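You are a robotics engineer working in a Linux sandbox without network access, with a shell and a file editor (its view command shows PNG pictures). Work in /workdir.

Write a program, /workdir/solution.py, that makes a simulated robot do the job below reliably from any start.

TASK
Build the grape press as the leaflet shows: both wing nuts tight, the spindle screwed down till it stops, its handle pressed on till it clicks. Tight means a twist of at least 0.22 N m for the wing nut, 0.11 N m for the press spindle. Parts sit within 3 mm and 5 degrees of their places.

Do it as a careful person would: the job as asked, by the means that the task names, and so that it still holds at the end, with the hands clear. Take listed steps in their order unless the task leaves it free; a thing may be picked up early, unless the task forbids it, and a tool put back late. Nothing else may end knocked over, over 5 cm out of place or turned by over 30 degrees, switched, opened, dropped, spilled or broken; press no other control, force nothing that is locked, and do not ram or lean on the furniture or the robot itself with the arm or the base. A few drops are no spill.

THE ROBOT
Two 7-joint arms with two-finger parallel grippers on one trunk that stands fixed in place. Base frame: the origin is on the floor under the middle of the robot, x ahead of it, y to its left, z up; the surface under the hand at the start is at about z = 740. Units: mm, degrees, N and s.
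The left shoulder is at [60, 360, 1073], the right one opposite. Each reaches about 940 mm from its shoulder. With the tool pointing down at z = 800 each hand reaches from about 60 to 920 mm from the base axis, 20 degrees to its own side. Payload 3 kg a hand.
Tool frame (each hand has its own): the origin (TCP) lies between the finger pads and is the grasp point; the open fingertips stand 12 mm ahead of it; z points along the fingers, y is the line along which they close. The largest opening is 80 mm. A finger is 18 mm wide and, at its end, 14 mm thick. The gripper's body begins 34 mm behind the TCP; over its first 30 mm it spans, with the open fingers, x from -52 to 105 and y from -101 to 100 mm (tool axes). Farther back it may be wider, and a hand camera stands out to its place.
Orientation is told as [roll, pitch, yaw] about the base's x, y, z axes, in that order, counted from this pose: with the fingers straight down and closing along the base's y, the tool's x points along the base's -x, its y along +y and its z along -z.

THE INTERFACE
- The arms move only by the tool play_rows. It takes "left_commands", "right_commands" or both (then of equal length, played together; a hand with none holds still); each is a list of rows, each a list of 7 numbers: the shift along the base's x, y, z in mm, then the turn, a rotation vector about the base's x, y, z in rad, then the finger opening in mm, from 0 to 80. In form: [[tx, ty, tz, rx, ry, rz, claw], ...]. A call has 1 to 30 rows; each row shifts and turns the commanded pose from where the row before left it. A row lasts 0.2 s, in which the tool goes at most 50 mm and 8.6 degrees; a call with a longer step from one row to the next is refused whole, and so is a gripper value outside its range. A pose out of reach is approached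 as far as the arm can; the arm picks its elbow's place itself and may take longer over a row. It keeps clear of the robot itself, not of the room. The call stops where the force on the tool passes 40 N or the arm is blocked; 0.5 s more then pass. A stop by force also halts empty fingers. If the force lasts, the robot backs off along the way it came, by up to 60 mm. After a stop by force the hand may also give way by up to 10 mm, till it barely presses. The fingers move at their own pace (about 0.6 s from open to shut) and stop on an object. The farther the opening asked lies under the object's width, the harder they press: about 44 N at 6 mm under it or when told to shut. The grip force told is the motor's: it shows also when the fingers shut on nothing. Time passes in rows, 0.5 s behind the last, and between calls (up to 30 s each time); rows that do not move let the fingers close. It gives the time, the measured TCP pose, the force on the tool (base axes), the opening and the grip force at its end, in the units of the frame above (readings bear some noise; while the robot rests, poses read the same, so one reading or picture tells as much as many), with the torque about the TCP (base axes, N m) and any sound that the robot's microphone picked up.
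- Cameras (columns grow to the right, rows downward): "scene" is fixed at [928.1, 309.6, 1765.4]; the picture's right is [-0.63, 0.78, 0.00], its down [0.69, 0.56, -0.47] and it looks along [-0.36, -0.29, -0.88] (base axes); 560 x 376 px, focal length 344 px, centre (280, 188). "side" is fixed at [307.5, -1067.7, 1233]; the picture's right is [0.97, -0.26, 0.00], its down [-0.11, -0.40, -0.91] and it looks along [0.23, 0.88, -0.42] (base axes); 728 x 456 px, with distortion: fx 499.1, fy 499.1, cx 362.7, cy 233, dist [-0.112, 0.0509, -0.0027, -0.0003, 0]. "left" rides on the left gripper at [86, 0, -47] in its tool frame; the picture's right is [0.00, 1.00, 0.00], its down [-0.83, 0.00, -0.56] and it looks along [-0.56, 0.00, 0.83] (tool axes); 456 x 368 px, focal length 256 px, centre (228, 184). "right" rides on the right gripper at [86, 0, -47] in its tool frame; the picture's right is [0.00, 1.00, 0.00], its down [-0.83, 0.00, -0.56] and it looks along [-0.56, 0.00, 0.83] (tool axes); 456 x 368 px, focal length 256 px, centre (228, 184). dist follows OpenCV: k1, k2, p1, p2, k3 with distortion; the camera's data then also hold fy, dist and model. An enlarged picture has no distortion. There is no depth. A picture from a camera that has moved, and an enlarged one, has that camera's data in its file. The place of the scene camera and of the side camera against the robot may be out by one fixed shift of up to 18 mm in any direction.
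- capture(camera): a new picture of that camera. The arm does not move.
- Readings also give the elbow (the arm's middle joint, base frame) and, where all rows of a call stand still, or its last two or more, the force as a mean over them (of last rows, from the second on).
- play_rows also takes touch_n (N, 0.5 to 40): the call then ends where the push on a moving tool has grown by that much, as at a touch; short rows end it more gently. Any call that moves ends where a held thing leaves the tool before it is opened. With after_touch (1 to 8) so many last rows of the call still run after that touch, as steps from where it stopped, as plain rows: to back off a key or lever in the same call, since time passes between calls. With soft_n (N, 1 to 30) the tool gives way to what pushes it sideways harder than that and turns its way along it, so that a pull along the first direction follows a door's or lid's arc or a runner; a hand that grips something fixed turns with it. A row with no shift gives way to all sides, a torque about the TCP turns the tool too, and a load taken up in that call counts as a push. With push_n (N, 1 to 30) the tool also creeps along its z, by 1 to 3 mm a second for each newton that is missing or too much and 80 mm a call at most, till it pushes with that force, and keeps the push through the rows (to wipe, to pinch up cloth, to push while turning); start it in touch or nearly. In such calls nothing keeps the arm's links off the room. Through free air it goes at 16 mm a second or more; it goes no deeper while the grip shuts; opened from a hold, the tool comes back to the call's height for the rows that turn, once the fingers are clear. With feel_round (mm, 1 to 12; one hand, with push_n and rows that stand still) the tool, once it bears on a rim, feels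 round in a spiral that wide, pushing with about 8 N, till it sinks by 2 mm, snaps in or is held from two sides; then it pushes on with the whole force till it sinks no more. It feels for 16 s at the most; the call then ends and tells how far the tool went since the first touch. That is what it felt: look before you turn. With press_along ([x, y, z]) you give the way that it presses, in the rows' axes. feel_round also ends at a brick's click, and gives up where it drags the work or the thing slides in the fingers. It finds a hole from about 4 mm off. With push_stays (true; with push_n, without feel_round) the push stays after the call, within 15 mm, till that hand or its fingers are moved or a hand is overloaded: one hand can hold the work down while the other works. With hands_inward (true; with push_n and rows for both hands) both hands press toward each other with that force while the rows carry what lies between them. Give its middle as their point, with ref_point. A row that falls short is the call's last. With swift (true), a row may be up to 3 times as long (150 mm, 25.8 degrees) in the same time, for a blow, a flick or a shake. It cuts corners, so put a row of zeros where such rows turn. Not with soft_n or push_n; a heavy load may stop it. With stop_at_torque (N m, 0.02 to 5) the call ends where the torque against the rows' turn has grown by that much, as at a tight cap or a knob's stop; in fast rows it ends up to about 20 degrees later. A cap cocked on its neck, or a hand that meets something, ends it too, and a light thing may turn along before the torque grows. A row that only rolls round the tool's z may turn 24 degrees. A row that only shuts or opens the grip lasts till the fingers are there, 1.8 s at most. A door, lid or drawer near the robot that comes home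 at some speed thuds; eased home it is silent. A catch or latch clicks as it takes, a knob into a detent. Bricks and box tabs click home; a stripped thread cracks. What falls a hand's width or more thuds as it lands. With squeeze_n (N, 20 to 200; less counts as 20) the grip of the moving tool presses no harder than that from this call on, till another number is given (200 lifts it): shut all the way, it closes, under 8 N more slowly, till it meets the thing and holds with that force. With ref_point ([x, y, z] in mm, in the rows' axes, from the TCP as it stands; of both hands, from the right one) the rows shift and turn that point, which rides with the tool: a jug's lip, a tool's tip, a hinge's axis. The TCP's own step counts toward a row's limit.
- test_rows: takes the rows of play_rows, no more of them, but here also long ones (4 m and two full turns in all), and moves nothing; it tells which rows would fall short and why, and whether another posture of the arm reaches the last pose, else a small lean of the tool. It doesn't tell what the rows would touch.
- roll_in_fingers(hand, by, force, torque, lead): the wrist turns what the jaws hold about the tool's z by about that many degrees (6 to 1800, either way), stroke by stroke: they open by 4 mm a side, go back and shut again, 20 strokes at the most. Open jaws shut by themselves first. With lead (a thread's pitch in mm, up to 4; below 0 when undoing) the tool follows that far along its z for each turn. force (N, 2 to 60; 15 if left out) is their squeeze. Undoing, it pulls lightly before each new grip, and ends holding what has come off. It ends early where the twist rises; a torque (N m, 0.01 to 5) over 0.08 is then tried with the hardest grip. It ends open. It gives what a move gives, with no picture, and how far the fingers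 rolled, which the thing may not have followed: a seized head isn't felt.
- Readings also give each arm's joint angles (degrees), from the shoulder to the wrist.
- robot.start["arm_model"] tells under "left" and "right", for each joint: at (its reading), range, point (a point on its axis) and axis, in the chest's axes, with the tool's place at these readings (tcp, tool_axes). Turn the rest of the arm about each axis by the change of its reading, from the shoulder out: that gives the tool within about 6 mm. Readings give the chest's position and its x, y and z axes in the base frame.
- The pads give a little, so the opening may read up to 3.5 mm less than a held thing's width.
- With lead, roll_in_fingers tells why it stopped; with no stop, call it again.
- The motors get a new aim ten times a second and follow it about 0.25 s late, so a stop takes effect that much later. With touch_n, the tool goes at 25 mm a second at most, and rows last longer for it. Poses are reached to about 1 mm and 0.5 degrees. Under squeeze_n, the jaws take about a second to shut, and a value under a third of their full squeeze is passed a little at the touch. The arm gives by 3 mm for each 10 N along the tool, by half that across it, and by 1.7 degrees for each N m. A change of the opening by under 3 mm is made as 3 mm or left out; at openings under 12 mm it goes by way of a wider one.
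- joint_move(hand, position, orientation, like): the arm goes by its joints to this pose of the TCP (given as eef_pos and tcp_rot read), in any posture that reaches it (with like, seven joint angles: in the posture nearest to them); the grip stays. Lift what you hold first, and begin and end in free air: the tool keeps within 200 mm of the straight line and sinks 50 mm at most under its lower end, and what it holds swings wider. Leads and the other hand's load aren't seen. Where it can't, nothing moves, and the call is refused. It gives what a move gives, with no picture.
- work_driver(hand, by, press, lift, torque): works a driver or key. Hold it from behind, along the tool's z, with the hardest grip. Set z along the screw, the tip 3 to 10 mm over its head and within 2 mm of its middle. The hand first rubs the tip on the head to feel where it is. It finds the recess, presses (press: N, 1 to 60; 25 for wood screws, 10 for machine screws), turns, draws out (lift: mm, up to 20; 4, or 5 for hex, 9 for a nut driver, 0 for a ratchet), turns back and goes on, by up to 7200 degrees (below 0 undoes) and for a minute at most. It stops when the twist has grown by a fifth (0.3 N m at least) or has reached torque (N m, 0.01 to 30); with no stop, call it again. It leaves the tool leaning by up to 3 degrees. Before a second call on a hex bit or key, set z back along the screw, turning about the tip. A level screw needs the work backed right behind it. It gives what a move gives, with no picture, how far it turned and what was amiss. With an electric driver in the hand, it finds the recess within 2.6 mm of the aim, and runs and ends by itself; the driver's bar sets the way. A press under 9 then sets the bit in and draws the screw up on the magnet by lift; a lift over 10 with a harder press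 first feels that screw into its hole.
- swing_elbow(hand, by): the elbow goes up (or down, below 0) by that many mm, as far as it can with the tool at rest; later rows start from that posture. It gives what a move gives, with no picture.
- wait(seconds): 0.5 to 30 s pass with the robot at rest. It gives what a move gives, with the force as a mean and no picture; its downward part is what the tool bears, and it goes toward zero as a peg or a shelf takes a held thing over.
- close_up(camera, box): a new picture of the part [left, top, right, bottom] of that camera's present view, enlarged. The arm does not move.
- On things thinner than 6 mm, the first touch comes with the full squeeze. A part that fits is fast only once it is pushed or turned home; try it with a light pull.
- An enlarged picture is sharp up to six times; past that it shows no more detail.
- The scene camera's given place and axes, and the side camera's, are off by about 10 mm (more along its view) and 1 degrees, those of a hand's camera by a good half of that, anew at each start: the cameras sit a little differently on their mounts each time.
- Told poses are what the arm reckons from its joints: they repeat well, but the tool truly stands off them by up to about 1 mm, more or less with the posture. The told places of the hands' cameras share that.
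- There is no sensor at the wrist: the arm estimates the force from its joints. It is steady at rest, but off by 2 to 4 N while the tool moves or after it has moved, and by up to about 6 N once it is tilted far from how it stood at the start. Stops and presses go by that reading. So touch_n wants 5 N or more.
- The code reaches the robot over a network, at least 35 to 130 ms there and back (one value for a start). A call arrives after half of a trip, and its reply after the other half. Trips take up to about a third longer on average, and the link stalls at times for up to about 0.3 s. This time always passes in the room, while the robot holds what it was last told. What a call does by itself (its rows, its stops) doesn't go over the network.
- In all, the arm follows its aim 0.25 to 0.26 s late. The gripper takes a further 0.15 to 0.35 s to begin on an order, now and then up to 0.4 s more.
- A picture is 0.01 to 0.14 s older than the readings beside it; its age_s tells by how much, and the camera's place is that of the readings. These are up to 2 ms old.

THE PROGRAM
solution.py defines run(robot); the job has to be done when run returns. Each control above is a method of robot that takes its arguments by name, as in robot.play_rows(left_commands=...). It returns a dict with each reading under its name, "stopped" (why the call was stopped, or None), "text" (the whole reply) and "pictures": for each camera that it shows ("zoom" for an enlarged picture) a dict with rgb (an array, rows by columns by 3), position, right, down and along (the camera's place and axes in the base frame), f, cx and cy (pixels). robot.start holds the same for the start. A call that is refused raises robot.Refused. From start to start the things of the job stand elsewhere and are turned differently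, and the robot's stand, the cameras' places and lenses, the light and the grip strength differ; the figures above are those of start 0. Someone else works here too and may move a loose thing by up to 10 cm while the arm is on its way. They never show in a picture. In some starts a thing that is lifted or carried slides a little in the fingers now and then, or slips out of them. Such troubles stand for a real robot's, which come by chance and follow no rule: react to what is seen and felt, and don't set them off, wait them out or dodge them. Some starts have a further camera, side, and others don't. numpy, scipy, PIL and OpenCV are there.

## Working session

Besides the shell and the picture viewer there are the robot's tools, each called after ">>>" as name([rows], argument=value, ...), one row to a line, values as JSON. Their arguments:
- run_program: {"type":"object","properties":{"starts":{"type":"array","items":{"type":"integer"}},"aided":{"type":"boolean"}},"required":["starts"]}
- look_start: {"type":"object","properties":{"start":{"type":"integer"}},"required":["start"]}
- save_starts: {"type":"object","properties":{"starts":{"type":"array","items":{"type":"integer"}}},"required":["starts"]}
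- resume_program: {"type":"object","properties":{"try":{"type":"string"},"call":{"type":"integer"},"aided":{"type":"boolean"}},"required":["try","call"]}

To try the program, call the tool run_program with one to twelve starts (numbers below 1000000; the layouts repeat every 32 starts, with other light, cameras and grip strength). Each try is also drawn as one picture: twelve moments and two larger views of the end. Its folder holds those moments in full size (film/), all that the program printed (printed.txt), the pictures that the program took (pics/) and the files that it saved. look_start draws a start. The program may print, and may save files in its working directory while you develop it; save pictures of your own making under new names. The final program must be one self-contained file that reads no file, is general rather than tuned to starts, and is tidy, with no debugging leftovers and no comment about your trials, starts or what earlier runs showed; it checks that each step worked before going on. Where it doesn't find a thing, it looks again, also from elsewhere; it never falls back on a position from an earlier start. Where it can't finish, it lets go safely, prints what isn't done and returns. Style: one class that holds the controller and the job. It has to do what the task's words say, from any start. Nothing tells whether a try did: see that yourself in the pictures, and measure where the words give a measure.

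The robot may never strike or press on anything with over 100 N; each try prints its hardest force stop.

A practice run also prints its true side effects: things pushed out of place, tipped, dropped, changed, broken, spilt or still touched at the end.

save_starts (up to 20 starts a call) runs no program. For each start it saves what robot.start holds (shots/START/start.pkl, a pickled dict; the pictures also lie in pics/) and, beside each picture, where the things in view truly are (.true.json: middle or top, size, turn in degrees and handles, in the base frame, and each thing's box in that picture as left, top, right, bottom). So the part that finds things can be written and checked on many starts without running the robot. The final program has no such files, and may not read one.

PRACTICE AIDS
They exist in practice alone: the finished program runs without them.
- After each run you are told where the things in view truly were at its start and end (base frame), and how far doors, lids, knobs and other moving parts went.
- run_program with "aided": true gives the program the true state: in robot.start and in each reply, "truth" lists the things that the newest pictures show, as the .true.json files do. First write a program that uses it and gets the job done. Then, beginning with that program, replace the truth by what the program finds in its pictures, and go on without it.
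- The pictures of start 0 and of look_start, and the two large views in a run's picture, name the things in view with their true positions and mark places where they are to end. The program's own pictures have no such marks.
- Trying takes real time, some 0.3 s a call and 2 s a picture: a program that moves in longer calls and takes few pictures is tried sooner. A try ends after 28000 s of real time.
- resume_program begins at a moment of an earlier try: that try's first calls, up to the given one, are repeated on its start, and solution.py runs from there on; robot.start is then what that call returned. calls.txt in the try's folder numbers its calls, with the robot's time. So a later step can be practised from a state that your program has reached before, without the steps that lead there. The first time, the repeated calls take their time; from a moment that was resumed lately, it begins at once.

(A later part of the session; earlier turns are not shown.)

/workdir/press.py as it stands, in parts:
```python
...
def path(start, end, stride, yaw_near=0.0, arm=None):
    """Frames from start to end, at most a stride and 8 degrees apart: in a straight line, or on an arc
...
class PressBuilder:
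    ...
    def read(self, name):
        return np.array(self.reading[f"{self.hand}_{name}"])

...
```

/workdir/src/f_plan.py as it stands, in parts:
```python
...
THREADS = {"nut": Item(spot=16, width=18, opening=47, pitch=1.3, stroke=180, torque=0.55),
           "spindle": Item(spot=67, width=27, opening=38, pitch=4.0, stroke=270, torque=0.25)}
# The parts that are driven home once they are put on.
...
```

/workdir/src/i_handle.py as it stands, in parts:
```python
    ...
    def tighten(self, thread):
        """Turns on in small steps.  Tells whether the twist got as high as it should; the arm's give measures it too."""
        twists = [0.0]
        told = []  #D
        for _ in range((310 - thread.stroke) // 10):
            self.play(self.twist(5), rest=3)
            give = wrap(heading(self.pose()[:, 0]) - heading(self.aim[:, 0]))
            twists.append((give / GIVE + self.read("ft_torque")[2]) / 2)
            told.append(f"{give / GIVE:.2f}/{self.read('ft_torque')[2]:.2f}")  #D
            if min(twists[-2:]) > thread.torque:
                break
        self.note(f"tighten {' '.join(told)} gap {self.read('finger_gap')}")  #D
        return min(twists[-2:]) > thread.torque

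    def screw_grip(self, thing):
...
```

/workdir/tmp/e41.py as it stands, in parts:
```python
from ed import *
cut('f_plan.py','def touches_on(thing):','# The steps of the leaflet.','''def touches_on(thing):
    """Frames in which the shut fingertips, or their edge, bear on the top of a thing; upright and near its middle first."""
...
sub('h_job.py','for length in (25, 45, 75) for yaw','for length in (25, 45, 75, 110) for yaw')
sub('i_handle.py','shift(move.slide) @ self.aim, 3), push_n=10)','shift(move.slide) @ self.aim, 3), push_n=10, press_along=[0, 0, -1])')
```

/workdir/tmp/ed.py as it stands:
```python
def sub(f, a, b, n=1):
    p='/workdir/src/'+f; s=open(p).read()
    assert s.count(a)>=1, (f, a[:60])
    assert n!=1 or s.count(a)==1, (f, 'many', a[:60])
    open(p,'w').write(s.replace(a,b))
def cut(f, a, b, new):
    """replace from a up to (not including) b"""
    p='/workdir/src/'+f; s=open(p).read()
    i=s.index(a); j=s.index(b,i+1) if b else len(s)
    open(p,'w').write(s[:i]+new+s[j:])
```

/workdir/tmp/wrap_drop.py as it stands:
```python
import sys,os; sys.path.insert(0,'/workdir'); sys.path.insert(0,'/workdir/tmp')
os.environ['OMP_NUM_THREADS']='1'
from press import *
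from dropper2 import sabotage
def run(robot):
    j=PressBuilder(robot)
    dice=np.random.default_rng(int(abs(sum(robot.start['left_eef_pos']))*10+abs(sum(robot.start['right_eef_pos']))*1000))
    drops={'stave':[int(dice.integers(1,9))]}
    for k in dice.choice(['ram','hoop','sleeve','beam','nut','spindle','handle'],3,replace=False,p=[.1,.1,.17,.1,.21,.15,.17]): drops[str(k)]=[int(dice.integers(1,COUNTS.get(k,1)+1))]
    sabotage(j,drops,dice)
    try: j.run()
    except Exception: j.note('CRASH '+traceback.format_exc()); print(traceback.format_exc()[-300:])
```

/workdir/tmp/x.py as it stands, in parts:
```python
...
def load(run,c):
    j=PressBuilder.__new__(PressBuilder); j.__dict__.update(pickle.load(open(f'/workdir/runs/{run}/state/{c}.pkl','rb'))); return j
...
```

```bash
cd /workdir; cat tmp/tr.sh; python - <<'E'
import re
for l in open('runs/036_start90/trace.txt'):
    c=int(l.split()[0])
    if 1025<=c<=1092:
        p=l.split('|'); a=re.sub(r"[{}']|right_commands: |left_commands: |play_rows ",'',p[0]); m=re.match(r' \[(.*?)\] \[(.*?)\] F\[(.*?)\] T\[(.*?)\] gap (\S+) J\[(.*?)\]',p[1])
        print(a,'z',m[1].split(',')[2],'rot',m[2].replace(', ',' '),'F',m[3].replace(', ',' '),'Tz',m[4].split(',')[2],'g',m[5],'j7',m[6].split(',')[-1],p[2].strip()[:60].replace('None',''))
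E
grep -h "heard" runs/036_start90/text.txt | sort | uniq -c
```

```text
#!/bin/bash
# tr.sh RUN FROM TO : trace and log
r=/workdir/runs/$1
(awk -v a=$2 -v b=$3 '$1>=a && $1<=b' $r/trace.txt | sed -E "s/play_rows //; s/_commands//; s/[{}']//g; s/ T\[[^]]*\]//; s/stopped in row ([0-9]+) \([a-z]+ hand\): /STOP\1 /; s/\| None//; s/, /,/g" | cut -c1-175; awk -v a=$2 -v b=$3 '$1>=a && $1<=b {print $1".5", "  >>", $0}' $r/log.txt | cut -c1-175) | sort -n -s -k1,1
1026 1542.7 right_commands: 1  z  1011.2 rot -0.1 0.0 -150.1 F 0.6 0.5 1.2 Tz  -0.11 g 38.7 j7  -171 
1027 1545.7 right_commands: 9, touch_n: 8  z  966.8 rot -0.1 0.0 -150.1 F 2.4 0.8 -0.7 Tz  0.04 g 38.7 j7  -169 
1028 1546.8 right_commands: 1  z  967.1 rot -0.1 0.0 -150.0 F 1.5 1.9 0.2 Tz  0.07 g 27.0 j7  -169 
1029 1551.0 right_commands: 18, stop_at_torque: 0.25  z  964.1 rot 0.0 0.1 -49.1 F 4.6 2.3 1.5 Tz  -0.07 g 27.0 j7  80 
1030 1552.2 right_commands: 1  z  963.6 rot 0.0 0.1 -49.1 F 2.2 0.5 1.1 Tz  -0.12 g 38.0 j7  80 
1031 1555.6 right_commands: 14  z  963.8 rot 0.1 0.0 -148.5 F 1.0 0.1 1.3 Tz  -0.02 g 38.0 j7  -170 
1032 1556.8 right_commands: 1  z  963.9 rot 0.1 0.0 -148.6 F 0.7 0.6 2.2 Tz  -0.01 g 26.5 j7  -170 
1033 1561.6 right_commands: 19, stop_at_torque: 0.25  z  961.0 rot 0.1 0.1 -58.6 F 2.0 2.0 1.7 Tz  -0.09 g 26.5 j7  89 
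1034 1562.6 right_commands: 1  z  959.5 rot 0.1 0.1 -58.7 F 2.4 1.7 -0.3 Tz  -0.02 g 37.7 j7  90 
1035 1566.0 right_commands: 14  z  959.6 rot 0.1 0.1 -149.1 F 0.9 1.4 0.4 Tz  -0.03 g 37.7 j7  -169 
1036 1567.1 right_commands: 1  z  959.7 rot 0.1 0.1 -149.2 F 0.7 1.6 0.2 Tz  0.0 g 26.5 j7  -169 
1037 1571.5 right_commands: 19, stop_at_torque: 0.25  z  956.8 rot 0.2 0.1 -59.4 F 2.4 0.6 4.7 Tz  -0.08 g 26.5 j7  90 
1038 1572.5 right_commands: 1  z  956.1 rot 0.1 0.1 -59.3 F 2.2 -0.4 1.5 Tz  -0.03 g 37.7 j7  90 
1039 1575.8 right_commands: 14  z  955.9 rot 0.1 0.1 -149.2 F 2.2 1.3 0.8 Tz  0.02 g 37.7 j7  -169 
1040 1577.0 right_commands: 1  z  956.1 rot 0.0 0.2 -149.2 F 2.2 1.0 1.0 Tz  0.01 g 26.5 j7  -169 
1041 1581.4 right_commands: 19, stop_at_torque: 0.25  z  952.9 rot 0.1 0.1 -59.3 F 2.2 -0.1 3.9 Tz  -0.08 g 26.5 j7  90 
1042 1582.6 right_commands: 1  z  952.2 rot 0.1 0.1 -59.3 F 1.5 -0.3 1.5 Tz  -0.04 g 37.4 j7  90 
1043 1585.9 right_commands: 14  z  952.1 rot 0.3 -0.1 -149.4 F 1.8 1.1 0.8 Tz  -0.02 g 37.4 j7  -168 
1044 1586.7 right_commands: 1  z  954.7 rot -0.1 0.1 -149.5 F 2.5 0.8 1.3 Tz  -0.1 g 37.4 j7  -168 
1045 1588.1 right_commands: 1  z  954.4 rot -0.1 0.1 -149.5 F 2.9 0.8 1.3 Tz  -0.1 g 26.5 j7  -168 
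1046 1594.5 right_commands: 19, stop_at_torque: 0.25  z  951.3 rot 0.0 0.1 -59.9 F 5.6 2.5 -2.6 Tz  -0.08 g 26.5 j7  90 
1047 1595.9 right_commands: 1  z  951.5 rot -0.1 0.2 -60.1 F 1.6 -0.3 -0.1 Tz  -0.08 g 37.4 j7  91 
1048 1599.2 right_commands: 14  z  954.7 rot -0.2 0.1 -149.4 F 3.7 0.9 -1.0 Tz  -0.09 g 37.4 j7  -169 
1049 1600.4 right_commands: 1  z  954.9 rot -0.2 0.2 -149.4 F 2.4 1.6 0.3 Tz  -0.12 g 26.0 j7  -169 
1050 1602.1 right_commands: 19, stop_at_torque: 0.25  z  954.6 rot -0.1 0.1 153.0 F 3.2 1.4 2.4 Tz  -0.01 g 26.0 j7  -114 stopped in row 5 (right hand): the torque grew by the amount
1051 1603.5 right_commands: 4  z  954.5 rot -0.1 0.2 148.3 F 1.4 0.0 1.1 Tz  0.01 g 25.7 j7  -109 
1052 1605.0 right_commands: 4  z  954.5 rot -0.1 0.2 143.3 F 2.6 -1.7 -0.2 Tz  -0.02 g 25.7 j7  -105 
1053 1606.3 right_commands: 4  z  954.4 rot -0.1 0.2 138.3 F 2.2 0.1 -0.7 Tz  0.05 g 25.7 j7  -100 
1054 1607.7 right_commands: 4  z  954.4 rot 0.0 0.2 134.0 F 0.5 -1.6 -0.3 Tz  0.34 g 25.7 j7  -96 
1055 1608.5 right_commands: 1  z  954.4 rot 0.0 0.2 134.0 F 0.2 -1.3 -0.3 Tz  0.3 g 25.7 j7  -96 
1056 1612.5 right_commands: 13, stop_at_torque: 0.25  z  954.3 rot 0.0 -0.2 -52.0 F 3.9 1.6 3.0 Tz  0.23 g 26.5 j7  83 
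1057 1613.8 right_commands: 4  z  954.3 rot 0.0 -0.2 -57.4 F 3.7 -1.3 2.6 Tz  0.24 g 26.5 j7  88 
1058 1615.2 right_commands: 4  z  954.3 rot 0.0 0.0 -62.4 F 2.3 1.4 2.0 Tz  0.11 g 26.8 j7  93 
1059 1616.6 right_commands: 4  z  954.4 rot -0.1 -0.1 -67.4 F 1.1 -1.7 5.1 Tz  0.14 g 26.5 j7  98 
1060 1618.0 right_commands: 4  z  954.3 rot 0.0 -0.2 -72.7 F 3.0 -0.8 4.8 Tz  0.12 g 26.0 j7  103 
1061 1619.1 right_commands: 1  z  953.2 rot 0.0 0.1 -72.8 F 2.9 -0.6 2.1 Tz  0.04 g 38.0 j7  103 
1062 1621.0 right_commands: 6  z  994.5 rot 0.0 0.1 -72.7 F 1.7 -0.2 0.9 Tz  -0.05 g 38.0 j7  103 
1065 1622.0 right_commands: 1, touch_n: 25  z  994.4 rot 0.0 0.1 -72.7 F 1.9 -0.2 0.9 Tz  -0.05 g 38.0 j7  103 
1066 1628.8 right_commands: 30  z  995.0 rot 0.1 -0.1 156.3 F 3.0 0.4 0.2 Tz  -0.12 g 38.0 j7  -120 
1067 1630.8 right_commands: 7  z  995.0 rot 0.1 0.0 179.8 F 0.9 0.9 1.1 Tz  -0.05 g 38.0 j7  -143 
1068 1632.0 right_commands: 3  z  1044.9 rot 0.1 0.0 179.8 F 1.7 0.4 -1.1 Tz  -0.11 g 38.0 j7  -144 
1069 1632.9 swing_elbow hand: right, by: 400  z  1044.9 rot 0.1 0.0 179.8 F 1.7 0.4 -0.3 Tz  -0.1 g 38.0 j7  -144 
1070 1634.7 right_commands: 6  z  994.7 rot 0.1 0.0 179.8 F 2.9 0.7 1.7 Tz  -0.11 g 38.0 j7  -143 
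1073 1635.7 right_commands: 1  z  994.8 rot 0.1 0.0 179.8 F 2.9 0.6 1.6 Tz  -0.1 g 38.0 j7  -143 
1074 1638.4 right_commands: 8, touch_n: 8  z  953.5 rot 0.1 0.0 179.8 F 0.7 -0.2 0.7 Tz  0.04 g 38.0 j7  -141 
1075 1639.4 right_commands: 1  z  953.6 rot 0.1 0.0 179.8 F 0.4 -1.0 0.3 Tz  0.01 g 27.0 j7  -141 
1076 1640.2 right_commands: 16, stop_at_torque: 0.25  z  953.9 rot 0.0 0.0 179.5 F 1.6 2.7 1.0 Tz  -0.13 g 26.8 j7  -141 stopped in row 2 (right hand): the torque grew by the amount
1077 1641.6 right_commands: 4  z  953.8 rot 0.0 0.0 175.0 F 3.2 -1.3 0.9 Tz  0.13 g 26.8 j7  -137 
1078 1642.9 right_commands: 4  z  954.2 rot 0.0 0.0 170.3 F 1.9 0.1 1.3 Tz  0.22 g 26.5 j7  -132 
1079 1644.3 right_commands: 4  z  954.4 rot 0.0 0.0 165.0 F 1.6 0.5 0.9 Tz  0.12 g 26.0 j7  -127 
1080 1645.7 right_commands: 4  z  954.4 rot 0.0 0.0 160.5 F 2.6 0.0 3.9 Tz  0.39 g 26.3 j7  -123 
1081 1646.5 right_commands: 1  z  954.4 rot 0.0 0.0 160.5 F 2.4 0.1 3.8 Tz  0.38 g 26.3 j7  -123 
1082 1650.0 right_commands: 15, stop_at_torque: 0.25  z  954.5 rot 0.0 0.0 -52.9 F 3.0 0.7 2.0 Tz  0.42 g 26.5 j7  83 
1083 1651.0 right_commands: 1  z  953.2 rot 0.0 0.0 -53.5 F 2.7 0.5 1.1 Tz  0.01 g 37.4 j7  83 
1084 1654.4 right_commands: 14  z  953.6 rot 0.1 -0.2 -150.7 F 1.1 1.3 -1.3 Tz  -0.07 g 37.4 j7  -170 
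1085 1655.5 right_commands: 1  z  953.7 rot 0.0 -0.2 -150.8 F 1.5 1.0 -0.8 Tz  -0.06 g 27.0 j7  -170 
1086 1656.4 right_commands: 19, stop_at_torque: 0.25  z  954.4 rot 0.0 -0.2 -152.9 F 2.2 -2.3 2.6 Tz  -0.04 g 26.3 j7  -168 stopped in row 2 (right hand): the torque grew by the amount
1087 1657.8 right_commands: 4  z  954.4 rot 0.0 -0.1 -158.0 F 2.7 -0.7 3.6 Tz  0.05 g 26.3 j7  -163 
1088 1659.2 right_commands: 4  z  954.3 rot -0.1 -0.1 -162.9 F 2.9 2.2 3.6 Tz  0.17 g 26.3 j7  -158 
1089 1660.5 right_commands: 4  z  954.3 rot 0.0 -0.1 -167.2 F 3.9 0.9 0.7 Tz  0.59 g 26.3 j7  -154 
1090 1661.9 right_commands: 4  z  954.5 rot 0.0 0.0 -172.6 F 2.7 -0.4 4.5 Tz  0.42 g 26.5 j7  -149 
1091 1663.1 right_commands: 1  z  953.3 rot -0.1 -0.1 -173.3 F 2.9 0.9 0.6 Tz  0.07 g 38.5 j7  -148 
1092 1664.9 right_commands: 6  z  994.8 rot -0.1 -0.1 -173.3 F 3.0 0.4 0.0 Tz  -0.13 g 38.5 j7  -150 
      1 heard: snap
```

```bash
cd /workdir; python - <<'E'
import glob,re,numpy as np
false={'nut':[], 'spindle':[]}; true={'nut':[], 'spindle':[]}
for d in sorted(glob.glob('runs/0[23]*')):
    if d[5:8] not in('029','030','034','035','036'): continue
    L=open(d+'/log.txt').read().split('\n'); cur=[]; kind=None
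    for l in L:
        w=l.split()
        if len(w)<4: continue
        if w[2]=='height': kind=w[3]
        if w[2]=='tighten': cur.append([tuple(map(float,x.split('/'))) for x in w[3:-2]])
        if w[2]=='sprang':
            for c in cur[:-1]: false[kind].append((max(np.mean(c,axis=1)).round(2),d[5:],w[0],c))
            true[kind].append((np.sort(np.mean(cur[-1],axis=1))[-2:].round(2).tolist(),d[5:],w[0],len(cur)))
            cur=[]
for k in false:
    print(k,len(false[k]),'false stops; highest:')
    for f in sorted(false[k])[::-1][:9]: print('   ',f[0],f[1],f[2],f[3][-5:])
    print('  true',len(true[k]),sorted(true[k])[:6])
E
```

```text
nut 1 false stops; highest:
    0.19 030_start66 786 [(-0.0, 0.1), (0.24, 0.14), (0.18, 0.04), (0.12, 0.03), (0.12, 0.05)]
  true 86 [([0.55, 0.63], '036_start134', '803', 1), ([0.55, 0.65], '029_start54', '923', 1), ([0.55, 0.65], '030_start88', '716', 1), ([0.55, 0.73], '030_start69', '750', 1), ([0.56, 0.62], '035_start115', '1175', 1), ([0.56, 0.62], '035_start97', '882', 1)]
spindle 56 false stops; highest:
    0.88 029_start54 1054 [(0.35, -0.05), (0.35, -0.01), (0.35, 0.05), (1.06, 0.71)]
    0.74 029_start52 785 [(0.18, -0.17), (0.18, -0.17), (0.35, 0.05), (0.82, 0.65)]
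    0.63 035_start96 1829 [(0.0, 0.09), (0.0, 0.15), (0.12, 0.22), (0.59, 0.67)]
    0.57 036_start131 1055 [(0.06, 0.09), (0.24, 0.01), (0.29, 0.15), (0.71, 0.43)]
    0.53 030_start66 1013 [(0.06, 0.05), (0.06, 0.19), (0.18, 0.13), (0.59, 0.47)]
    0.52 030_start88 921 [(0.06, 0.13), (0.06, 0.05), (0.12, 0.13), (0.47, 0.58)]
    0.49 036_start90 1091 [(0.29, 0.13), (0.47, 0.22), (0.29, 0.12), (0.59, 0.39)]
    0.48 029_start52 785 [(0.06, 0.05), (0.18, 0.14), (0.59, 0.37), (0.24, 0.24)]
    0.46 036_start90 1061 [(0.18, 0.01), (0.18, -0.02), (0.18, 0.05), (0.59, 0.34)]
  true 42 [([0.13, 0.18], '036_start90', '1061', 2), ([0.26, 0.32], '035_start116', '1933', 1), ([0.26, 0.64], '030_start65', '864', 1), ([0.26, 0.95], '036_start98', '918', 2), ([0.28, 0.28], '029_start48', '843', 4), ([0.28, 0.31], '029_start53', '790', 2)]
```

```bash
cd /workdir; python - <<'E'
import glob,re,numpy as np
rows=[]
for d in sorted(glob.glob('runs/0[23]*')):
    if d[5:8] not in('029','030','034','035','036'): continue
    L=open(d+'/log.txt').read().split('\n'); cur=[]; kind=None
    for l in L:
        w=l.split()
        if len(w)<4: continue
        if w[2]=='height': kind=w[3]
        if w[2]=='tighten': cur.append((int(w[0]),np.mean([tuple(map(float,x.split('/'))) for x in w[3:-2]],axis=1).round(2).tolist()))
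        if w[2]=='sprang':
            if kind=='spindle' and len(cur)>1: print(d[5:],cur[-4:])
            cur=[]
E
python - <<'E'
import pickle,numpy as np
s=pickle.load(open('/workdir/shots/0/start.pkl','rb')) if __import__('os').path.exists('/workdir/shots/0/start.pkl') else None
print(s['arm_model']['left']['range'][6],s['arm_model']['right']['range'][6])
E
```

```text
029_start48 [(814, [-0.1, -0.07, -0.14, -0.14]), (824, [0.02, 0.07, -0.01, 0.0]), (838, [-0.14, 0.03, -0.01, 0.08]), (842, [0.28, 0.28])]
029_start50 [(808, [-0.06, -0.02, -0.1, -0.1]), (820, [0.71, 0.44])]
029_start52 [(767, [0.09, 0.08, 0.16, 0.1]), (773, [0.06, 0.16, 0.48, 0.24]), (779, [0.0, 0.0, 0.2, 0.74]), (783, [0.4, 0.3])]
029_start53 [(763, [0.12, 0.1, 0.0, 0.06]), (789, [0.16, 0.31, 0.28])]
029_start54 [(1048, [0.15, 0.17, 0.2, 0.88]), (1053, [0.04, 0.32, 0.63])]
029_start57 [(996, [0.12, 0.14, 0.08, 0.15]), (1000, [0.38, 0.9])]
029_start59 [(969, [-0.01, 0.02, -0.1, -0.0]), (990, [0.19, 0.36, 0.74])]
030_start64 [(903, [-0.17, -0.0, -0.14, -0.09]), (911, [0.32, 0.52])]
030_start66 [(980, [-0.08, -0.06, -0.14, -0.11]), (994, [0.1, -0.05, -0.01, 0.08]), (1008, [0.06, 0.12, 0.16, 0.53]), (1012, [0.78, 0.62])]
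030_start67 [(916, [0.03, 0.04, 0.09, -0.03]), (924, [0.62, 0.64])]
030_start81 [(986, [-0.04, -0.14, -0.01, -0.01]), (996, [0.0, 0.04, 0.06, 0.1]), (1004, [0.3, 0.72])]
030_start88 [(906, [-0.02, 0.14, 0.18, 0.18]), (912, [0.1, 0.06, 0.12, 0.52]), (920, [0.32, 0.4])]
034_start71 [(1109, [0.06, 0.03, 0.03, -0.06]), (1117, [0.38, 0.38])]
035_start105 [(1531, [0.1, 0.07, 0.1, 0.04]), (1549, [0.22, 0.23, 0.76, 0.62])]
035_start109 [(1304, [0.07, 0.06, 0.03, 0.02]), (1316, [0.12, 0.1, 0.07, 0.03]), (1333, [-0.04, 0.5, 0.42])]
035_start112 [(1095, [0.0, 0.07, 0.08, 0.02]), (1105, [0.1, 0.08, 0.08, 0.16]), (1121, [0.28, 0.95])]
035_start96 [(1812, [0.04, 0.08, 0.17, 0.63]), (1822, [0.1, 0.14, 0.27, 0.13]), (1828, [0.17, 0.1, 0.32, 0.34])]
036_start100 [(966, [-0.05, -0.09, -0.14, -0.14]), (980, [-0.07, -0.12, -0.1, -0.11]), (986, [-0.26, -0.19, -0.24, -0.12]), (1003, [0.14, 0.64, 0.6])]
036_start106 [(1107, [0.03, 0.06, 0.12, 0.14]), (1114, [0.24, 0.46, 0.34])]
036_start108 [(937, [0.06, -0.02, -0.06, 0.01]), (953, [0.3, 0.5])]
036_start113 [(1011, [0.12, 0.08, 0.03, 0.02]), (1021, [0.0, 0.04, 0.02, 0.08]), (1031, [-0.0, -0.04, 0.06, 0.07]), (1041, [0.12, 0.18, 0.44, 0.52])]
036_start120 [(1041, [0.1, 0.03, 0.0, -0.01]), (1047, [0.08, 0.1, 0.06, 0.1]), (1058, [0.21, 0.42, 0.57])]
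036_start131 [(1030, [0.01, 0.03, 0.02, -0.01]), (1036, [0.0, -0.03, -0.03, -0.0]), (1050, [0.08, 0.12, 0.22, 0.57]), (1054, [0.46, 0.39])]
036_start134 [(906, [0.02, 0.11, -0.0, 0.02]), (916, [0.03, 0.06, 0.02, 0.05]), (928, [0.3, 0.98])]
036_start86 [(1159, [0.03, -0.09, -0.04, 0.02]), (1167, [0.54, 0.75])]
036_start90 [(1054, [0.1, 0.08, 0.12, 0.46]), (1060, [0.18, 0.12, 0.13, 0.03])]
036_start90 [(1080, [0.21, 0.34, 0.2, 0.49]), (1090, [-0.0, 0.08, 0.5, 0.3])]
036_start95 [(904, [0.07, 0.03, -0.05, 0.06]), (914, [-0.15, -0.12, -0.21, -0.11]), (932, [0.14, 0.15, 0.44, 0.22]), (938, [0.06, 0.0, 0.41, 0.5])]
036_start98 [(901, [0.03, 0.16, 0.06, 0.08]), (917, [0.26, 0.95])]
[-209.0, 119.0] [-209.0, 119.0]
```

```bash
cd /workdir/tmp; export OMP_NUM_THREADS=1; python - <<'E'
from ed import *
sub('i_handle.py','''        twists = [0.0]
''','''        twists = [0.0]
''')
sub('i_handle.py','''            if min(twists[-2:]) > thread.torque:
                break
''','''            if sorted(twists)[-2] > thread.torque:
                break
''')
sub('i_handle.py','        return min(twists[-2:]) > thread.torque\n','        return sorted(twists)[-2] > thread.torque\n')
sub('i_handle.py','Tells whether the twist got as high as it should; the arm','Tells whether the twist twice got as high as it should; the arm')
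sub('f_plan.py','pitch=4.0, stroke=270','pitch=4.0, stroke=250')
E
cd ..; python -c "import dev"; cp tmp/wrap_drop.py solution.py
```

```text
(no output)
```

>>> run_program(starts=[83,84,85,87,89,91,92,93,94,103])

```text
start 83: the program ran to its end; ended at 2158 s after 1509 calls; force stops 0; side effects: none; picture: runs/037_start83/film.png
truly, at the start (base frame, mm): oak stave middle [359.0, 199.0, 787.0], turned 127.0 degrees; oak stave middle [261.0, 276.0, 787.0], turned -117.0 degrees; oak stave middle [658.0, 215.0, 787.0], turned 45.0 degrees; oak stave middle [582.0, 381.0, 787.0], turned -112.0 degrees; oak stave middle [555.0, 209.0, 787.0], turned 120.0 degrees; oak stave middle [590.0, 55.0, 787.0], turned -83.0 degrees; oak stave middle [495.0, 272.0, 787.0], turned 99.0 degrees; oak stave middle [380.0, -36.0, 787.0], turned 133.0 degrees; wooden ram middle [579.0, 295.0, 781.0], turned -84.0 degrees; iron hoop middle [721.0, -107.0, 748.0], turned -122.0 degrees; spacer sleeve middle [316.0, 114.0, 758.0], turned 51.0 degrees; spacer sleeve middle [275.0, -95.0, 758.0], turned -143.0 degrees; oak crossbeam middle [350.0, -326.0, 752.0], turned 79.0 degrees; wing nut middle [312.0, -166.0, 750.0], turned 95.0 degrees; wing nut middle [306.0, -7.0, 750.0], turned -91.0 degrees; press spindle middle [673.0, -121.0, 761.0], turned 65.0 degrees
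truly, at the end (base frame, mm): oak stave middle [441.0, 69.0, 829.0], turned 68.0 degrees; oak stave middle [468.0, 96.0, 829.0], turned 22.0 degrees; oak stave middle [441.0, 31.0, 829.0], turned -67.0 degrees; oak stave middle [534.0, 31.0, 829.0], turned 68.0 degrees; oak stave middle [506.0, 3.0, 829.0], turned 23.0 degrees; oak stave middle [468.0, 3.0, 829.0], turned 157.0 degrees; oak stave middle [506.0, 96.0, 829.0], turned 157.0 degrees; oak stave middle [533.0, 69.0, 829.0], turned -67.0 degrees; wooden ram middle [487.0, 48.0, 845.0], turned 169.0 degrees; iron hoop middle [487.0, 50.0, 869.0], turned -90.0 degrees; spacer sleeve middle [488.0, 148.0, 873.0], turned 38.0 degrees; spacer sleeve middle [487.0, -49.0, 873.0], turned 62.0 degrees; oak crossbeam middle [487.0, 50.0, 903.0], turned 90.0 degrees; wing nut middle [487.0, -48.0, 919.0], turned -109.0 degrees; wing nut middle [487.0, 148.0, 919.0], turned 160.0 degrees; press spindle middle [487.0, 50.0, 930.0], turned -45.0 degrees
The press is built.

start 84: the program ran to its end; ended at 1555 s after 1130 calls; force stops 0; side effects: none; picture: runs/037_start84/film.png
truly, at the start (base frame, mm): oak stave middle [726.0, 150.0, 787.0], turned 140.0 degrees; oak stave middle [740.0, 64.0, 787.0], turned 46.0 degrees; oak stave middle [519.0, 119.0, 787.0], turned 29.0 degrees; oak stave middle [764.0, 293.0, 787.0], turned 180.0 degrees; oak stave middle [701.0, 367.0, 787.0], turned 149.0 degrees; oak stave middle [504.0, 17.0, 787.0], turned -67.0 degrees; oak stave middle [814.0, 110.0, 787.0], turned -30.0 degrees; oak stave middle [472.0, 406.0, 787.0], turned 11.0 degrees; wooden ram middle [791.0, -28.0, 781.0], turned 60.0 degrees; iron hoop middle [794.0,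 -234.0, 748.0], turned -94.0 degrees; spacer sleeve middle [671.0, -160.0, 758.0], turned 38.0 degrees; spacer sleeve middle [855.0, -442.0, 758.0], turned 145.0 degrees; oak crossbeam middle [434.0, -251.0, 752.0], turned -92.0 degrees; wing nut middle [501.0, -314.0, 750.0], turned -9.0 degrees; wing nut middle [571.0, -132.0, 750.0], turned 27.0 degrees; press spindle middle [540.0, -426.0, 751.0], turned -138.0 degrees
truly, at the end (base frame, mm): oak stave middle [618.0, 46.0, 829.0], turned 22.0 degrees; oak stave middle [618.0, -45.0, 830.0], turned 157.0 degrees; oak stave middle [591.0, 19.0, 829.0], turned 67.0 degrees; oak stave middle [591.0, -19.0, 830.0], turned 113.0 degrees; oak stave middle [683.0, -19.0, 829.0], turned 67.0 degrees; oak stave middle [683.0, 19.0, 829.0], turned -67.0 degrees; oak stave middle [656.0, 46.0, 830.0], turned -23.0 degrees; oak stave middle [656.0, -46.0, 830.0], turned -158.0 degrees; wooden ram middle [636.0, 0.0, 845.0], turned -90.0 degrees; iron hoop middle [637.0, 2.0, 869.0], turned 87.0 degrees; spacer sleeve middle [638.0, 97.0, 873.0], turned -37.0 degrees; spacer sleeve middle [637.0, -99.0, 873.0], turned -7.0 degrees; oak crossbeam middle [637.0, 0.0, 903.0], turned -90.0 degrees; wing nut middle [637.0, -98.0, 919.0], turned -11.0 degrees; wing nut middle [637.0, 98.0, 919.0], turned -66.0 degrees; press spindle middle [637.0, 0.0, 930.0], turned -45.0 degrees
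The press is built.

start 85: the program ran to its end; ended at 2141 s after 1624 calls; force stops 0; side effects: none; picture: runs/037_start85/film.png
truly, at the start (base frame, mm): oak stave middle [486.0, 196.0, 787.0], turned 86.0 degrees; oak stave middle [428.0, 202.0, 787.0], turned -118.0 degrees; oak stave middle [398.0, 396.0, 787.0], turned -120.0 degrees; oak stave middle [652.0, 461.0, 787.0], turned 171.0 degrees; oak stave middle [727.0, 463.0, 787.0], turned -13.0 degrees; oak stave middle [398.0, 454.0, 787.0], turned 138.0 degrees; oak stave middle [742.0, 138.0, 787.0], turned -60.0 degrees; oak stave middle [663.0, 505.0, 787.0], turned 34.0 degrees; wooden ram middle [678.0, 346.0, 781.0], turned 143.0 degrees; iron hoop middle [718.0, -115.0, 748.0], turned -94.0 degrees; spacer sleeve middle [378.0, 186.0, 758.0], turned 42.0 degrees; spacer sleeve middle [558.0, 9.0, 758.0], turned -20.0 degrees; oak crossbeam middle [394.0, -76.0, 752.0], turned -95.0 degrees; wing nut middle [585.0, -94.0, 750.0], turned 105.0 degrees; wing nut middle [755.0, -225.0, 750.0], turned -150.0 degrees; press spindle middle [451.0, -84.0, 751.0], turned -92.0 degrees
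truly, at the end (base frame, mm): oak stave middle [568.0, 197.0, 829.0], turned -157.0 degrees; oak stave middle [633.0, 169.0, 830.0], turned -68.0 degrees; oak stave middle [606.0, 104.0, 830.0], turned 23.0 degrees; oak stave middle [606.0, 196.0, 829.0], turned 158.0 degrees; oak stave middle [633.0, 131.0, 830.0], turned -112.0 degrees; oak stave middle [568.0, 104.0, 829.0], turned -22.0 degrees; oak stave middle [541.0, 131.0, 829.0], turned -67.0 degrees; oak stave middle [541.0, 169.0, 830.0], turned 67.0 degrees; wooden ram middle [587.0, 150.0, 845.0], turned -7.0 degrees; iron hoop middle [585.0, 151.0, 869.0], turned 90.0 degrees; spacer sleeve middle [587.0, 249.0, 873.0], turned -82.0 degrees; spacer sleeve middle [586.0, 52.0, 873.0], turned -101.0 degrees; oak crossbeam middle [587.0, 150.0, 903.0], turned -90.0 degrees; wing nut middle [587.0, 52.0, 919.0], turned 83.0 degrees; wing nut middle [957.0, 91.0, 747.0], turned -118.0 degrees; press spindle middle [455.0, -95.0, 752.0], turned -78.0 degrees
Not done: nut, spindle, handle

start 87: the program ran to its end; ended at 2315 s after 2013 calls; force stops 0; side effects: gp handle on the floor; picture: runs/037_start87/film.png
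truly, at the start (base frame, mm): oak stave middle [657.0, 445.0, 787.0], turned 80.0 degrees; oak stave middle [466.0, 199.0, 787.0], turned 43.0 degrees; oak stave middle [693.0, 319.0, 787.0], turned -93.0 degrees; oak stave middle [474.0, 512.0, 787.0], turned 34.0 degrees; oak stave middle [751.0, 231.0, 787.0], turned 87.0 degrees; oak stave middle [641.0, 595.0, 787.0], turned 13.0 degrees; oak stave middle [622.0, 555.0, 787.0], turned 68.0 degrees; oak stave middle [537.0, 268.0, 787.0], turned -89.0 degrees; wooden ram middle [748.0, 419.0, 781.0], turned 50.0 degrees; iron hoop middle [792.0, -84.0, 748.0], turned -94.0 degrees; spacer sleeve middle [798.0, 75.0, 758.0], turned 165.0 degrees; spacer sleeve middle [573.0, -116.0, 758.0], turned -28.0 degrees; oak crossbeam middle [530.0, -47.0, 752.0], turned 179.0 degrees; wing nut middle [755.0, 134.0, 750.0], turned -125.0 degrees; wing nut middle [519.0, 226.0, 750.0], turned 9.0 degrees; press spindle middle [593.0, -240.0, 751.0], turned -89.0 degrees
truly, at the end (base frame, mm): oak stave middle [591.0, 131.0, 829.0], turned -68.0 degrees; oak stave middle [591.0, 169.0, 829.0], turned -113.0 degrees; oak stave middle [618.0, 196.0, 829.0], turned 23.0 degrees; oak stave middle [683.0, 169.0, 829.0], turned 113.0 degrees; oak stave middle [656.0, 104.0, 829.0], turned -157.0 degrees; oak stave middle [683.0, 131.0, 830.0], turned -113.0 degrees; oak stave middle [656.0, 196.0, 829.0], turned 158.0 degrees; oak stave middle [617.0, 104.0, 829.0], turned 158.0 degrees; wooden ram middle [637.0, 151.0, 845.0], turned -100.0 degrees; iron hoop middle [637.0, 150.0, 869.0], turned -90.0 degrees; spacer sleeve middle [636.0, 248.0, 873.0], turned 19.0 degrees; spacer sleeve middle [637.0, 52.0, 873.0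], turned 172.0 degrees; oak crossbeam middle [638.0, 150.0, 903.0], turned 90.0 degrees; wing nut middle [637.0, 248.0, 919.0], turned 168.0 degrees; wing nut middle [637.0, 52.0, 919.0], turned 19.0 degrees; press spindle middle [638.0, 150.0, 930.0], turned -30.0 degrees
Not done: handle

start 89: the program ran to its end; ended at 5168 s after 5085 calls; force stops 0; side effects: none; picture: runs/037_start89/film.png
truly, at the start (base frame, mm): oak stave middle [628.0, 386.0, 787.0], turned 62.0 degrees; oak stave middle [682.0, 176.0, 787.0], turned -115.0 degrees; oak stave middle [367.0, 222.0, 787.0], turned 94.0 degrees; oak stave middle [765.0, 189.0, 787.0], turned -124.0 degrees; oak stave middle [685.0, 388.0, 787.0], turned -3.0 degrees; oak stave middle [431.0, 191.0, 787.0], turned -74.0 degrees; oak stave middle [378.0, 163.0, 787.0], turned 43.0 degrees; oak stave middle [415.0, 324.0, 787.0], turned 90.0 degrees; wooden ram middle [459.0, 101.0, 781.0], turned -106.0 degrees; iron hoop middle [650.0, -185.0, 748.0], turned -1.0 degrees; spacer sleeve middle [475.0, -39.0, 758.0], turned 149.0 degrees; spacer sleeve middle [496.0, 8.0, 758.0], turned -10.0 degrees; oak crossbeam middle [475.0, -349.0, 752.0], turned 62.0 degrees; wing nut middle [728.0, 20.0, 750.0], turned 22.0 degrees; wing nut middle [832.0, -44.0, 750.0], turned -59.0 degrees; press spindle middle [636.0, -193.0, 751.0], turned 66.0 degrees
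truly, at the end (base frame, mm): oak stave middle [606.0, 96.0, 829.0], turned 157.0 degrees; oak stave middle [568.0, 96.0, 829.0], turned 22.0 degrees; oak stave middle [541.0, 31.0, 829.0], turned -67.0 degrees; oak stave middle [568.0, 3.0, 829.0], turned 157.0 degrees; oak stave middle [633.0, 30.0, 829.0], turned -113.0 degrees; oak stave middle [505.0, 87.0, 758.0], turned -164.0 degrees; oak stave middle [541.0, 69.0, 829.0], turned 67.0 degrees; oak stave middle [633.0, 69.0, 829.0], turned 112.0 degrees; wooden ram middle [456.0, 103.0, 781.0], turned -107.0 degrees; iron hoop middle [650.0, -185.0, 748.0], turned -1.0 degrees; spacer sleeve middle [475.0, -39.0, 758.0], turned 149.0 degrees; spacer sleeve middle [496.0, 8.0, 758.0], turned -10.0 degrees; oak crossbeam middle [475.0, -349.0, 752.0], turned 62.0 degrees; wing nut middle [728.0, 20.0, 750.0], turned 22.0 degrees; wing nut middle [776.0, -327.0, 750.0], turned 180.0 degrees; press spindle middle [636.0, -193.0, 751.0], turned 66.0 degrees
Not done: stave, ram, hoop, sleeve, beam, nut, spindle, handle

start 91: the program ran to its end; ended at 1846 s after 1345 calls; force stops 0; side effects: none; picture: runs/037_start91/film.png
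truly, at the start (base frame, mm): oak stave middle [391.0, 249.0, 787.0], turned -174.0 degrees; oak stave middle [765.0, 330.0, 787.0], turned -163.0 degrees; oak stave middle [563.0, 231.0, 787.0], turned 179.0 degrees; oak stave middle [691.0, 133.0, 787.0], turned -153.0 degrees; oak stave middle [369.0, 387.0, 747.0], turned -77.0 degrees; oak stave middle [488.0, 225.0, 787.0], turned -86.0 degrees; oak stave middle [512.0, 436.0, 799.0], turned 69.0 degrees; oak stave middle [417.0, 498.0, 787.0], turned 150.0 degrees; wooden ram middle [658.0, 361.0, 781.0], turned 95.0 degrees; iron hoop middle [704.0, -123.0, 748.0], turned -68.0 degrees; spacer sleeve middle [691.0, 58.0, 758.0], turned 65.0 degrees; spacer sleeve middle [442.0, 27.0, 758.0], turned -157.0 degrees; oak crossbeam middle [429.0, -160.0, 752.0], turned 96.0 degrees; wing nut middle [758.0, 86.0, 750.0], turned 180.0 degrees; wing nut middle [424.0, 177.0, 750.0], turned -129.0 degrees; press spindle middle [769.0, -335.0, 751.0], turned -3.0 degrees
truly, at the end (base frame, mm): oak stave middle [633.0, 119.0, 829.0], turned -67.0 degrees; oak stave middle [541.0, 119.0, 829.0], turned -112.0 degrees; oak stave middle [568.0, 54.0, 829.0], turned -23.0 degrees; oak stave middle [607.0, 146.0, 829.0], turned 158.0 degrees; oak stave middle [606.0, 54.0, 829.0], turned 23.0 degrees; oak stave middle [568.0, 146.0, 829.0], turned 22.0 degrees; oak stave middle [541.0, 81.0, 829.0], turned 112.0 degrees; oak stave middle [633.0, 80.0, 829.0], turned 68.0 degrees; wooden ram middle [587.0, 100.0, 845.0], turned -82.0 degrees; iron hoop middle [588.0, 100.0, 869.0], turned -90.0 degrees; spacer sleeve middle [588.0, 198.0, 873.0], turned 65.0 degrees; spacer sleeve middle [587.0, 2.0, 873.0],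 turned -157.0 degrees; oak crossbeam middle [588.0, 100.0, 903.0], turned 90.0 degrees; wing nut middle [587.0, 198.0, 919.0], turned 86.0 degrees; wing nut middle [587.0, 2.0, 919.0], turned -10.0 degrees; press spindle middle [588.0, 100.0, 930.0], turned -105.0 degrees
The press is built.

start 92: the program ran to its end; ended at 2733 s after 2094 calls; force stops 1, the hardest at 40 N; side effects: none; picture: runs/037_start92/film.png
truly, at the start (base frame, mm): oak stave middle [487.0, 344.0, 787.0], turned -112.0 degrees; oak stave middle [437.0, 367.0, 787.0], turned -31.0 degrees; oak stave middle [542.0, 427.0, 787.0], turned 40.0 degrees; oak stave middle [653.0, 336.0, 787.0], turned 127.0 degrees; oak stave middle [689.0, 273.0, 787.0], turned 140.0 degrees; oak stave middle [821.0, 92.0, 787.0], turned 169.0 degrees; oak stave middle [755.0, 138.0, 787.0], turned -65.0 degrees; oak stave middle [537.0, 137.0, 787.0], turned 135.0 degrees; wooden ram middle [794.0, -72.0, 781.0], turned 38.0 degrees; iron hoop middle [727.0, -254.0, 748.0], turned -96.0 degrees; spacer sleeve middle [736.0, -463.0, 758.0], turned -126.0 degrees; spacer sleeve middle [568.0, -229.0, 758.0], turned -124.0 degrees; oak crossbeam middle [468.0, -270.0, 752.0], turned -94.0 degrees; wing nut middle [473.0, -13.0, 750.0], turned -157.0 degrees; wing nut middle [419.0, -70.0, 750.0], turned -67.0 degrees; press spindle middle [446.0, -72.0, 756.0], turned 66.0 degrees
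truly, at the end (base frame, mm): oak stave middle [591.0, 19.0, 829.0], turned 68.0 degrees; oak stave middle [656.0, -46.0, 830.0], turned 22.0 degrees; oak stave middle [683.0, -19.0, 830.0], turned 67.0 degrees; oak stave middle [591.0, -19.0, 829.0], turned 113.0 degrees; oak stave middle [618.0, -47.0, 829.0], turned 157.0 degrees; oak stave middle [656.0, 46.0, 829.0], turned -22.0 degrees; oak stave middle [618.0, 46.0, 829.0], turned 22.0 degrees; oak stave middle [683.0, 19.0, 829.0], turned -68.0 degrees; wooden ram middle [636.0, 0.0, 845.0], turned -37.0 degrees; iron hoop middle [638.0, 0.0, 869.0], turned -90.0 degrees; spacer sleeve middle [638.0, 98.0, 873.0], turned -40.0 degrees; spacer sleeve middle [636.0, -99.0, 873.0], turned -124.0 degrees; oak crossbeam middle [638.0, 1.0, 903.0], turned 90.0 degrees; wing nut middle [637.0, -98.0, 919.0], turned 161.0 degrees; wing nut middle [637.0, 98.0, 919.0], turned 164.0 degrees; press spindle middle [638.0, 1.0, 930.0], turned 75.0 degrees
The press is built.

start 93: the program ran to its end; ended at 1968 s after 1683 calls; force stops 0; side effects: none; picture: runs/037_start93/film.png
truly, at the start (base frame, mm): oak stave middle [576.0, 577.0, 787.0], turned -52.0 degrees; oak stave middle [430.0, 445.0, 787.0], turned -25.0 degrees; oak stave middle [595.0, 297.0, 787.0], turned 159.0 degrees; oak stave middle [733.0, 194.0, 787.0], turned 52.0 degrees; oak stave middle [754.0, 497.0, 787.0], turned 85.0 degrees; oak stave middle [801.0, 341.0, 787.0], turned 30.0 degrees; oak stave middle [649.0, 461.0, 787.0], turned -109.0 degrees; oak stave middle [429.0, 230.0, 787.0], turned -143.0 degrees; wooden ram middle [701.0, 307.0, 781.0], turned -1.0 degrees; iron hoop middle [834.0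, -28.0, 748.0], turned -11.0 degrees; spacer sleeve middle [589.0, -174.0, 758.0], turned 46.0 degrees; spacer sleeve middle [538.0, -244.0, 758.0], turned -7.0 degrees; oak crossbeam middle [496.0, -74.0, 752.0], turned -111.0 degrees; wing nut middle [708.0, -124.0, 750.0], turned 27.0 degrees; wing nut middle [650.0, -29.0, 750.0], turned -160.0 degrees; press spindle middle [827.0, -162.0, 751.0], turned -54.0 degrees
truly, at the end (base frame, mm): oak stave middle [656.0, 196.0, 829.0], turned -23.0 degrees; oak stave middle [618.0, 196.0, 829.0], turned -158.0 degrees; oak stave middle [656.0, 104.0, 829.0], turned 22.0 degrees; oak stave middle [683.0, 169.0, 829.0], turned -67.0 degrees; oak stave middle [618.0, 104.0, 829.0], turned 157.0 degrees; oak stave middle [591.0, 131.0, 829.0], turned -68.0 degrees; oak stave middle [683.0, 131.0, 829.0], turned -113.0 degrees; oak stave middle [591.0, 169.0, 829.0], turned 67.0 degrees; wooden ram middle [637.0, 150.0, 845.0], turned 19.0 degrees; iron hoop middle [753.0, 403.0, 748.0], turned -97.0 degrees; spacer sleeve middle [589.0, -174.0, 758.0], turned 46.0 degrees; spacer sleeve middle [538.0, -244.0, 758.0], turned -7.0 degrees; oak crossbeam middle [496.0, -74.0, 752.0], turned -111.0 degrees; wing nut middle [708.0, -124.0, 750.0], turned 27.0 degrees; wing nut middle [650.0, -29.0, 750.0], turned -160.0 degrees; press spindle middle [827.0, -162.0, 751.0], turned -54.0 degrees
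Not done: hoop, sleeve, beam, nut, spindle, handle

start 94: the program ran to its end; ended at 2334 s after 1638 calls; force stops 0; side effects: none; picture: runs/037_start94/film.png
truly, at the start (base frame, mm): oak stave middle [657.0, 164.0, 787.0], turned -87.0 degrees; oak stave middle [447.0, 167.0, 787.0], turned -37.0 degrees; oak stave middle [517.0, 30.0, 787.0], turned 144.0 degrees; oak stave middle [473.0, 4.0, 787.0], turned 55.0 degrees; oak stave middle [751.0, 112.0, 787.0], turned 174.0 degrees; oak stave middle [541.0, 211.0, 799.0], turned 112.0 degrees; oak stave middle [678.0, 345.0, 787.0], turned -117.0 degrees; oak stave middle [587.0, 434.0, 787.0], turned 70.0 degrees; wooden ram middle [746.0, 209.0, 781.0], turned 168.0 degrees; iron hoop middle [657.0, -176.0, 748.0], turned -79.0 degrees; spacer sleeve middle [492.0, -90.0, 758.0], turned 84.0 degrees; spacer sleeve middle [795.0, 3.0, 758.0], turned 7.0 degrees; oak crossbeam middle [456.0, -250.0, 752.0], turned -88.0 degrees; wing nut middle [689.0, -483.0, 750.0], turned -14.0 degrees; wing nut middle [695.0, -295.0, 750.0], turned 77.0 degrees; press spindle middle [785.0, -254.0, 751.0], turned -20.0 degrees
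truly, at the end (base frame, mm): oak stave middle [656.0, -46.0, 829.0], turned -157.0 degrees; oak stave middle [618.0, 47.0, 829.0], turned 23.0 degrees; oak stave middle [656.0, 46.0, 829.0], turned -23.0 degrees; oak stave middle [618.0, -46.0, 829.0], turned -22.0 degrees; oak stave middle [591.0, -19.0, 829.0], turned -67.0 degrees; oak stave middle [683.0, 19.0, 829.0], turned 113.0 degrees; oak stave middle [591.0, 19.0, 829.0], turned 68.0 degrees; oak stave middle [683.0, -19.0, 829.0], turned 67.0 degrees; wooden ram middle [636.0, 1.0, 845.0], turned 92.0 degrees; iron hoop middle [637.0, 0.0, 869.0], turned -90.0 degrees; spacer sleeve middle [637.0, -99.0, 873.0], turned 9.0 degrees; spacer sleeve middle [636.0, 98.0, 873.0], turned -53.0 degrees; oak crossbeam middle [638.0, 0.0, 903.0], turned -90.0 degrees; wing nut middle [637.0, -98.0, 919.0], turned 165.0 degrees; wing nut middle [637.0, 98.0, 919.0], turned -20.0 degrees; press spindle middle [638.0, 0.0, 930.0], turned 13.0 degrees
The press is built.

start 103: the program ran to its end; ended at 2394 s after 1701 calls; force stops 1, the hardest at 40 N; side effects: none; picture: runs/037_start103/film.png
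truly, at the start (base frame, mm): oak stave middle [615.0, 340.0, 787.0], turned 154.0 degrees; oak stave middle [686.0, 163.0, 747.0], turned -86.0 degrees; oak stave middle [361.0, 91.0, 787.0], turned 12.0 degrees; oak stave middle [341.0, 171.0, 787.0], turned -69.0 degrees; oak stave middle [581.0, 504.0, 787.0], turned -31.0 degrees; oak stave middle [617.0, 431.0, 787.0], turned 121.0 degrees; oak stave middle [352.0, 316.0, 787.0], turned -85.0 degrees; oak stave middle [413.0, 530.0, 787.0], turned -28.0 degrees; wooden ram middle [680.0, 246.0, 781.0], turned -4.0 degrees; iron hoop middle [674.0, -89.0, 748.0], turned 117.0 degrees; spacer sleeve middle [507.0, 234.0, 758.0], turned -67.0 degrees; spacer sleeve middle [396.0, 17.0, 758.0], turned -176.0 degrees; oak crossbeam middle [410.0, -168.0, 752.0], turned -101.0 degrees; wing nut middle [501.0, -93.0, 750.0], turned 124.0 degrees; wing nut middle [347.0, -7.0, 750.0], turned -50.0 degrees; press spindle middle [682.0, -359.0, 751.0], turned -150.0 degrees
truly, at the end (base frame, mm): oak stave middle [491.0, 81.0, 829.0], turned 113.0 degrees; oak stave middle [518.0, 146.0, 829.0], turned 23.0 degrees; oak stave middle [491.0, 119.0, 829.0], turned 68.0 degrees; oak stave middle [583.0, 119.0, 829.0], turned -67.0 degrees; oak stave middle [556.0, 146.0, 829.0], turned -22.0 degrees; oak stave middle [583.0, 80.0, 829.0], turned 67.0 degrees; oak stave middle [518.0, 53.0, 829.0], turned 158.0 degrees; oak stave middle [556.0, 54.0, 829.0], turned 22.0 degrees; wooden ram middle [537.0, 100.0, 845.0], turned -30.0 degrees; iron hoop middle [538.0, 101.0, 869.0], turned 90.0 degrees; spacer sleeve middle [537.0, 2.0, 873.0], turned -23.0 degrees; spacer sleeve middle [537.0, 198.0, 873.0], turned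 34.0 degrees; oak crossbeam middle [538.0, 100.0, 903.0], turned -90.0 degrees; wing nut middle [537.0, 198.0, 919.0], turned 161.0 degrees; wing nut middle [537.0, 2.0, 919.0], turned 87.0 degrees; press spindle middle [538.0, 100.0, 930.0], turned 135.0 degrees
The press is built.
```

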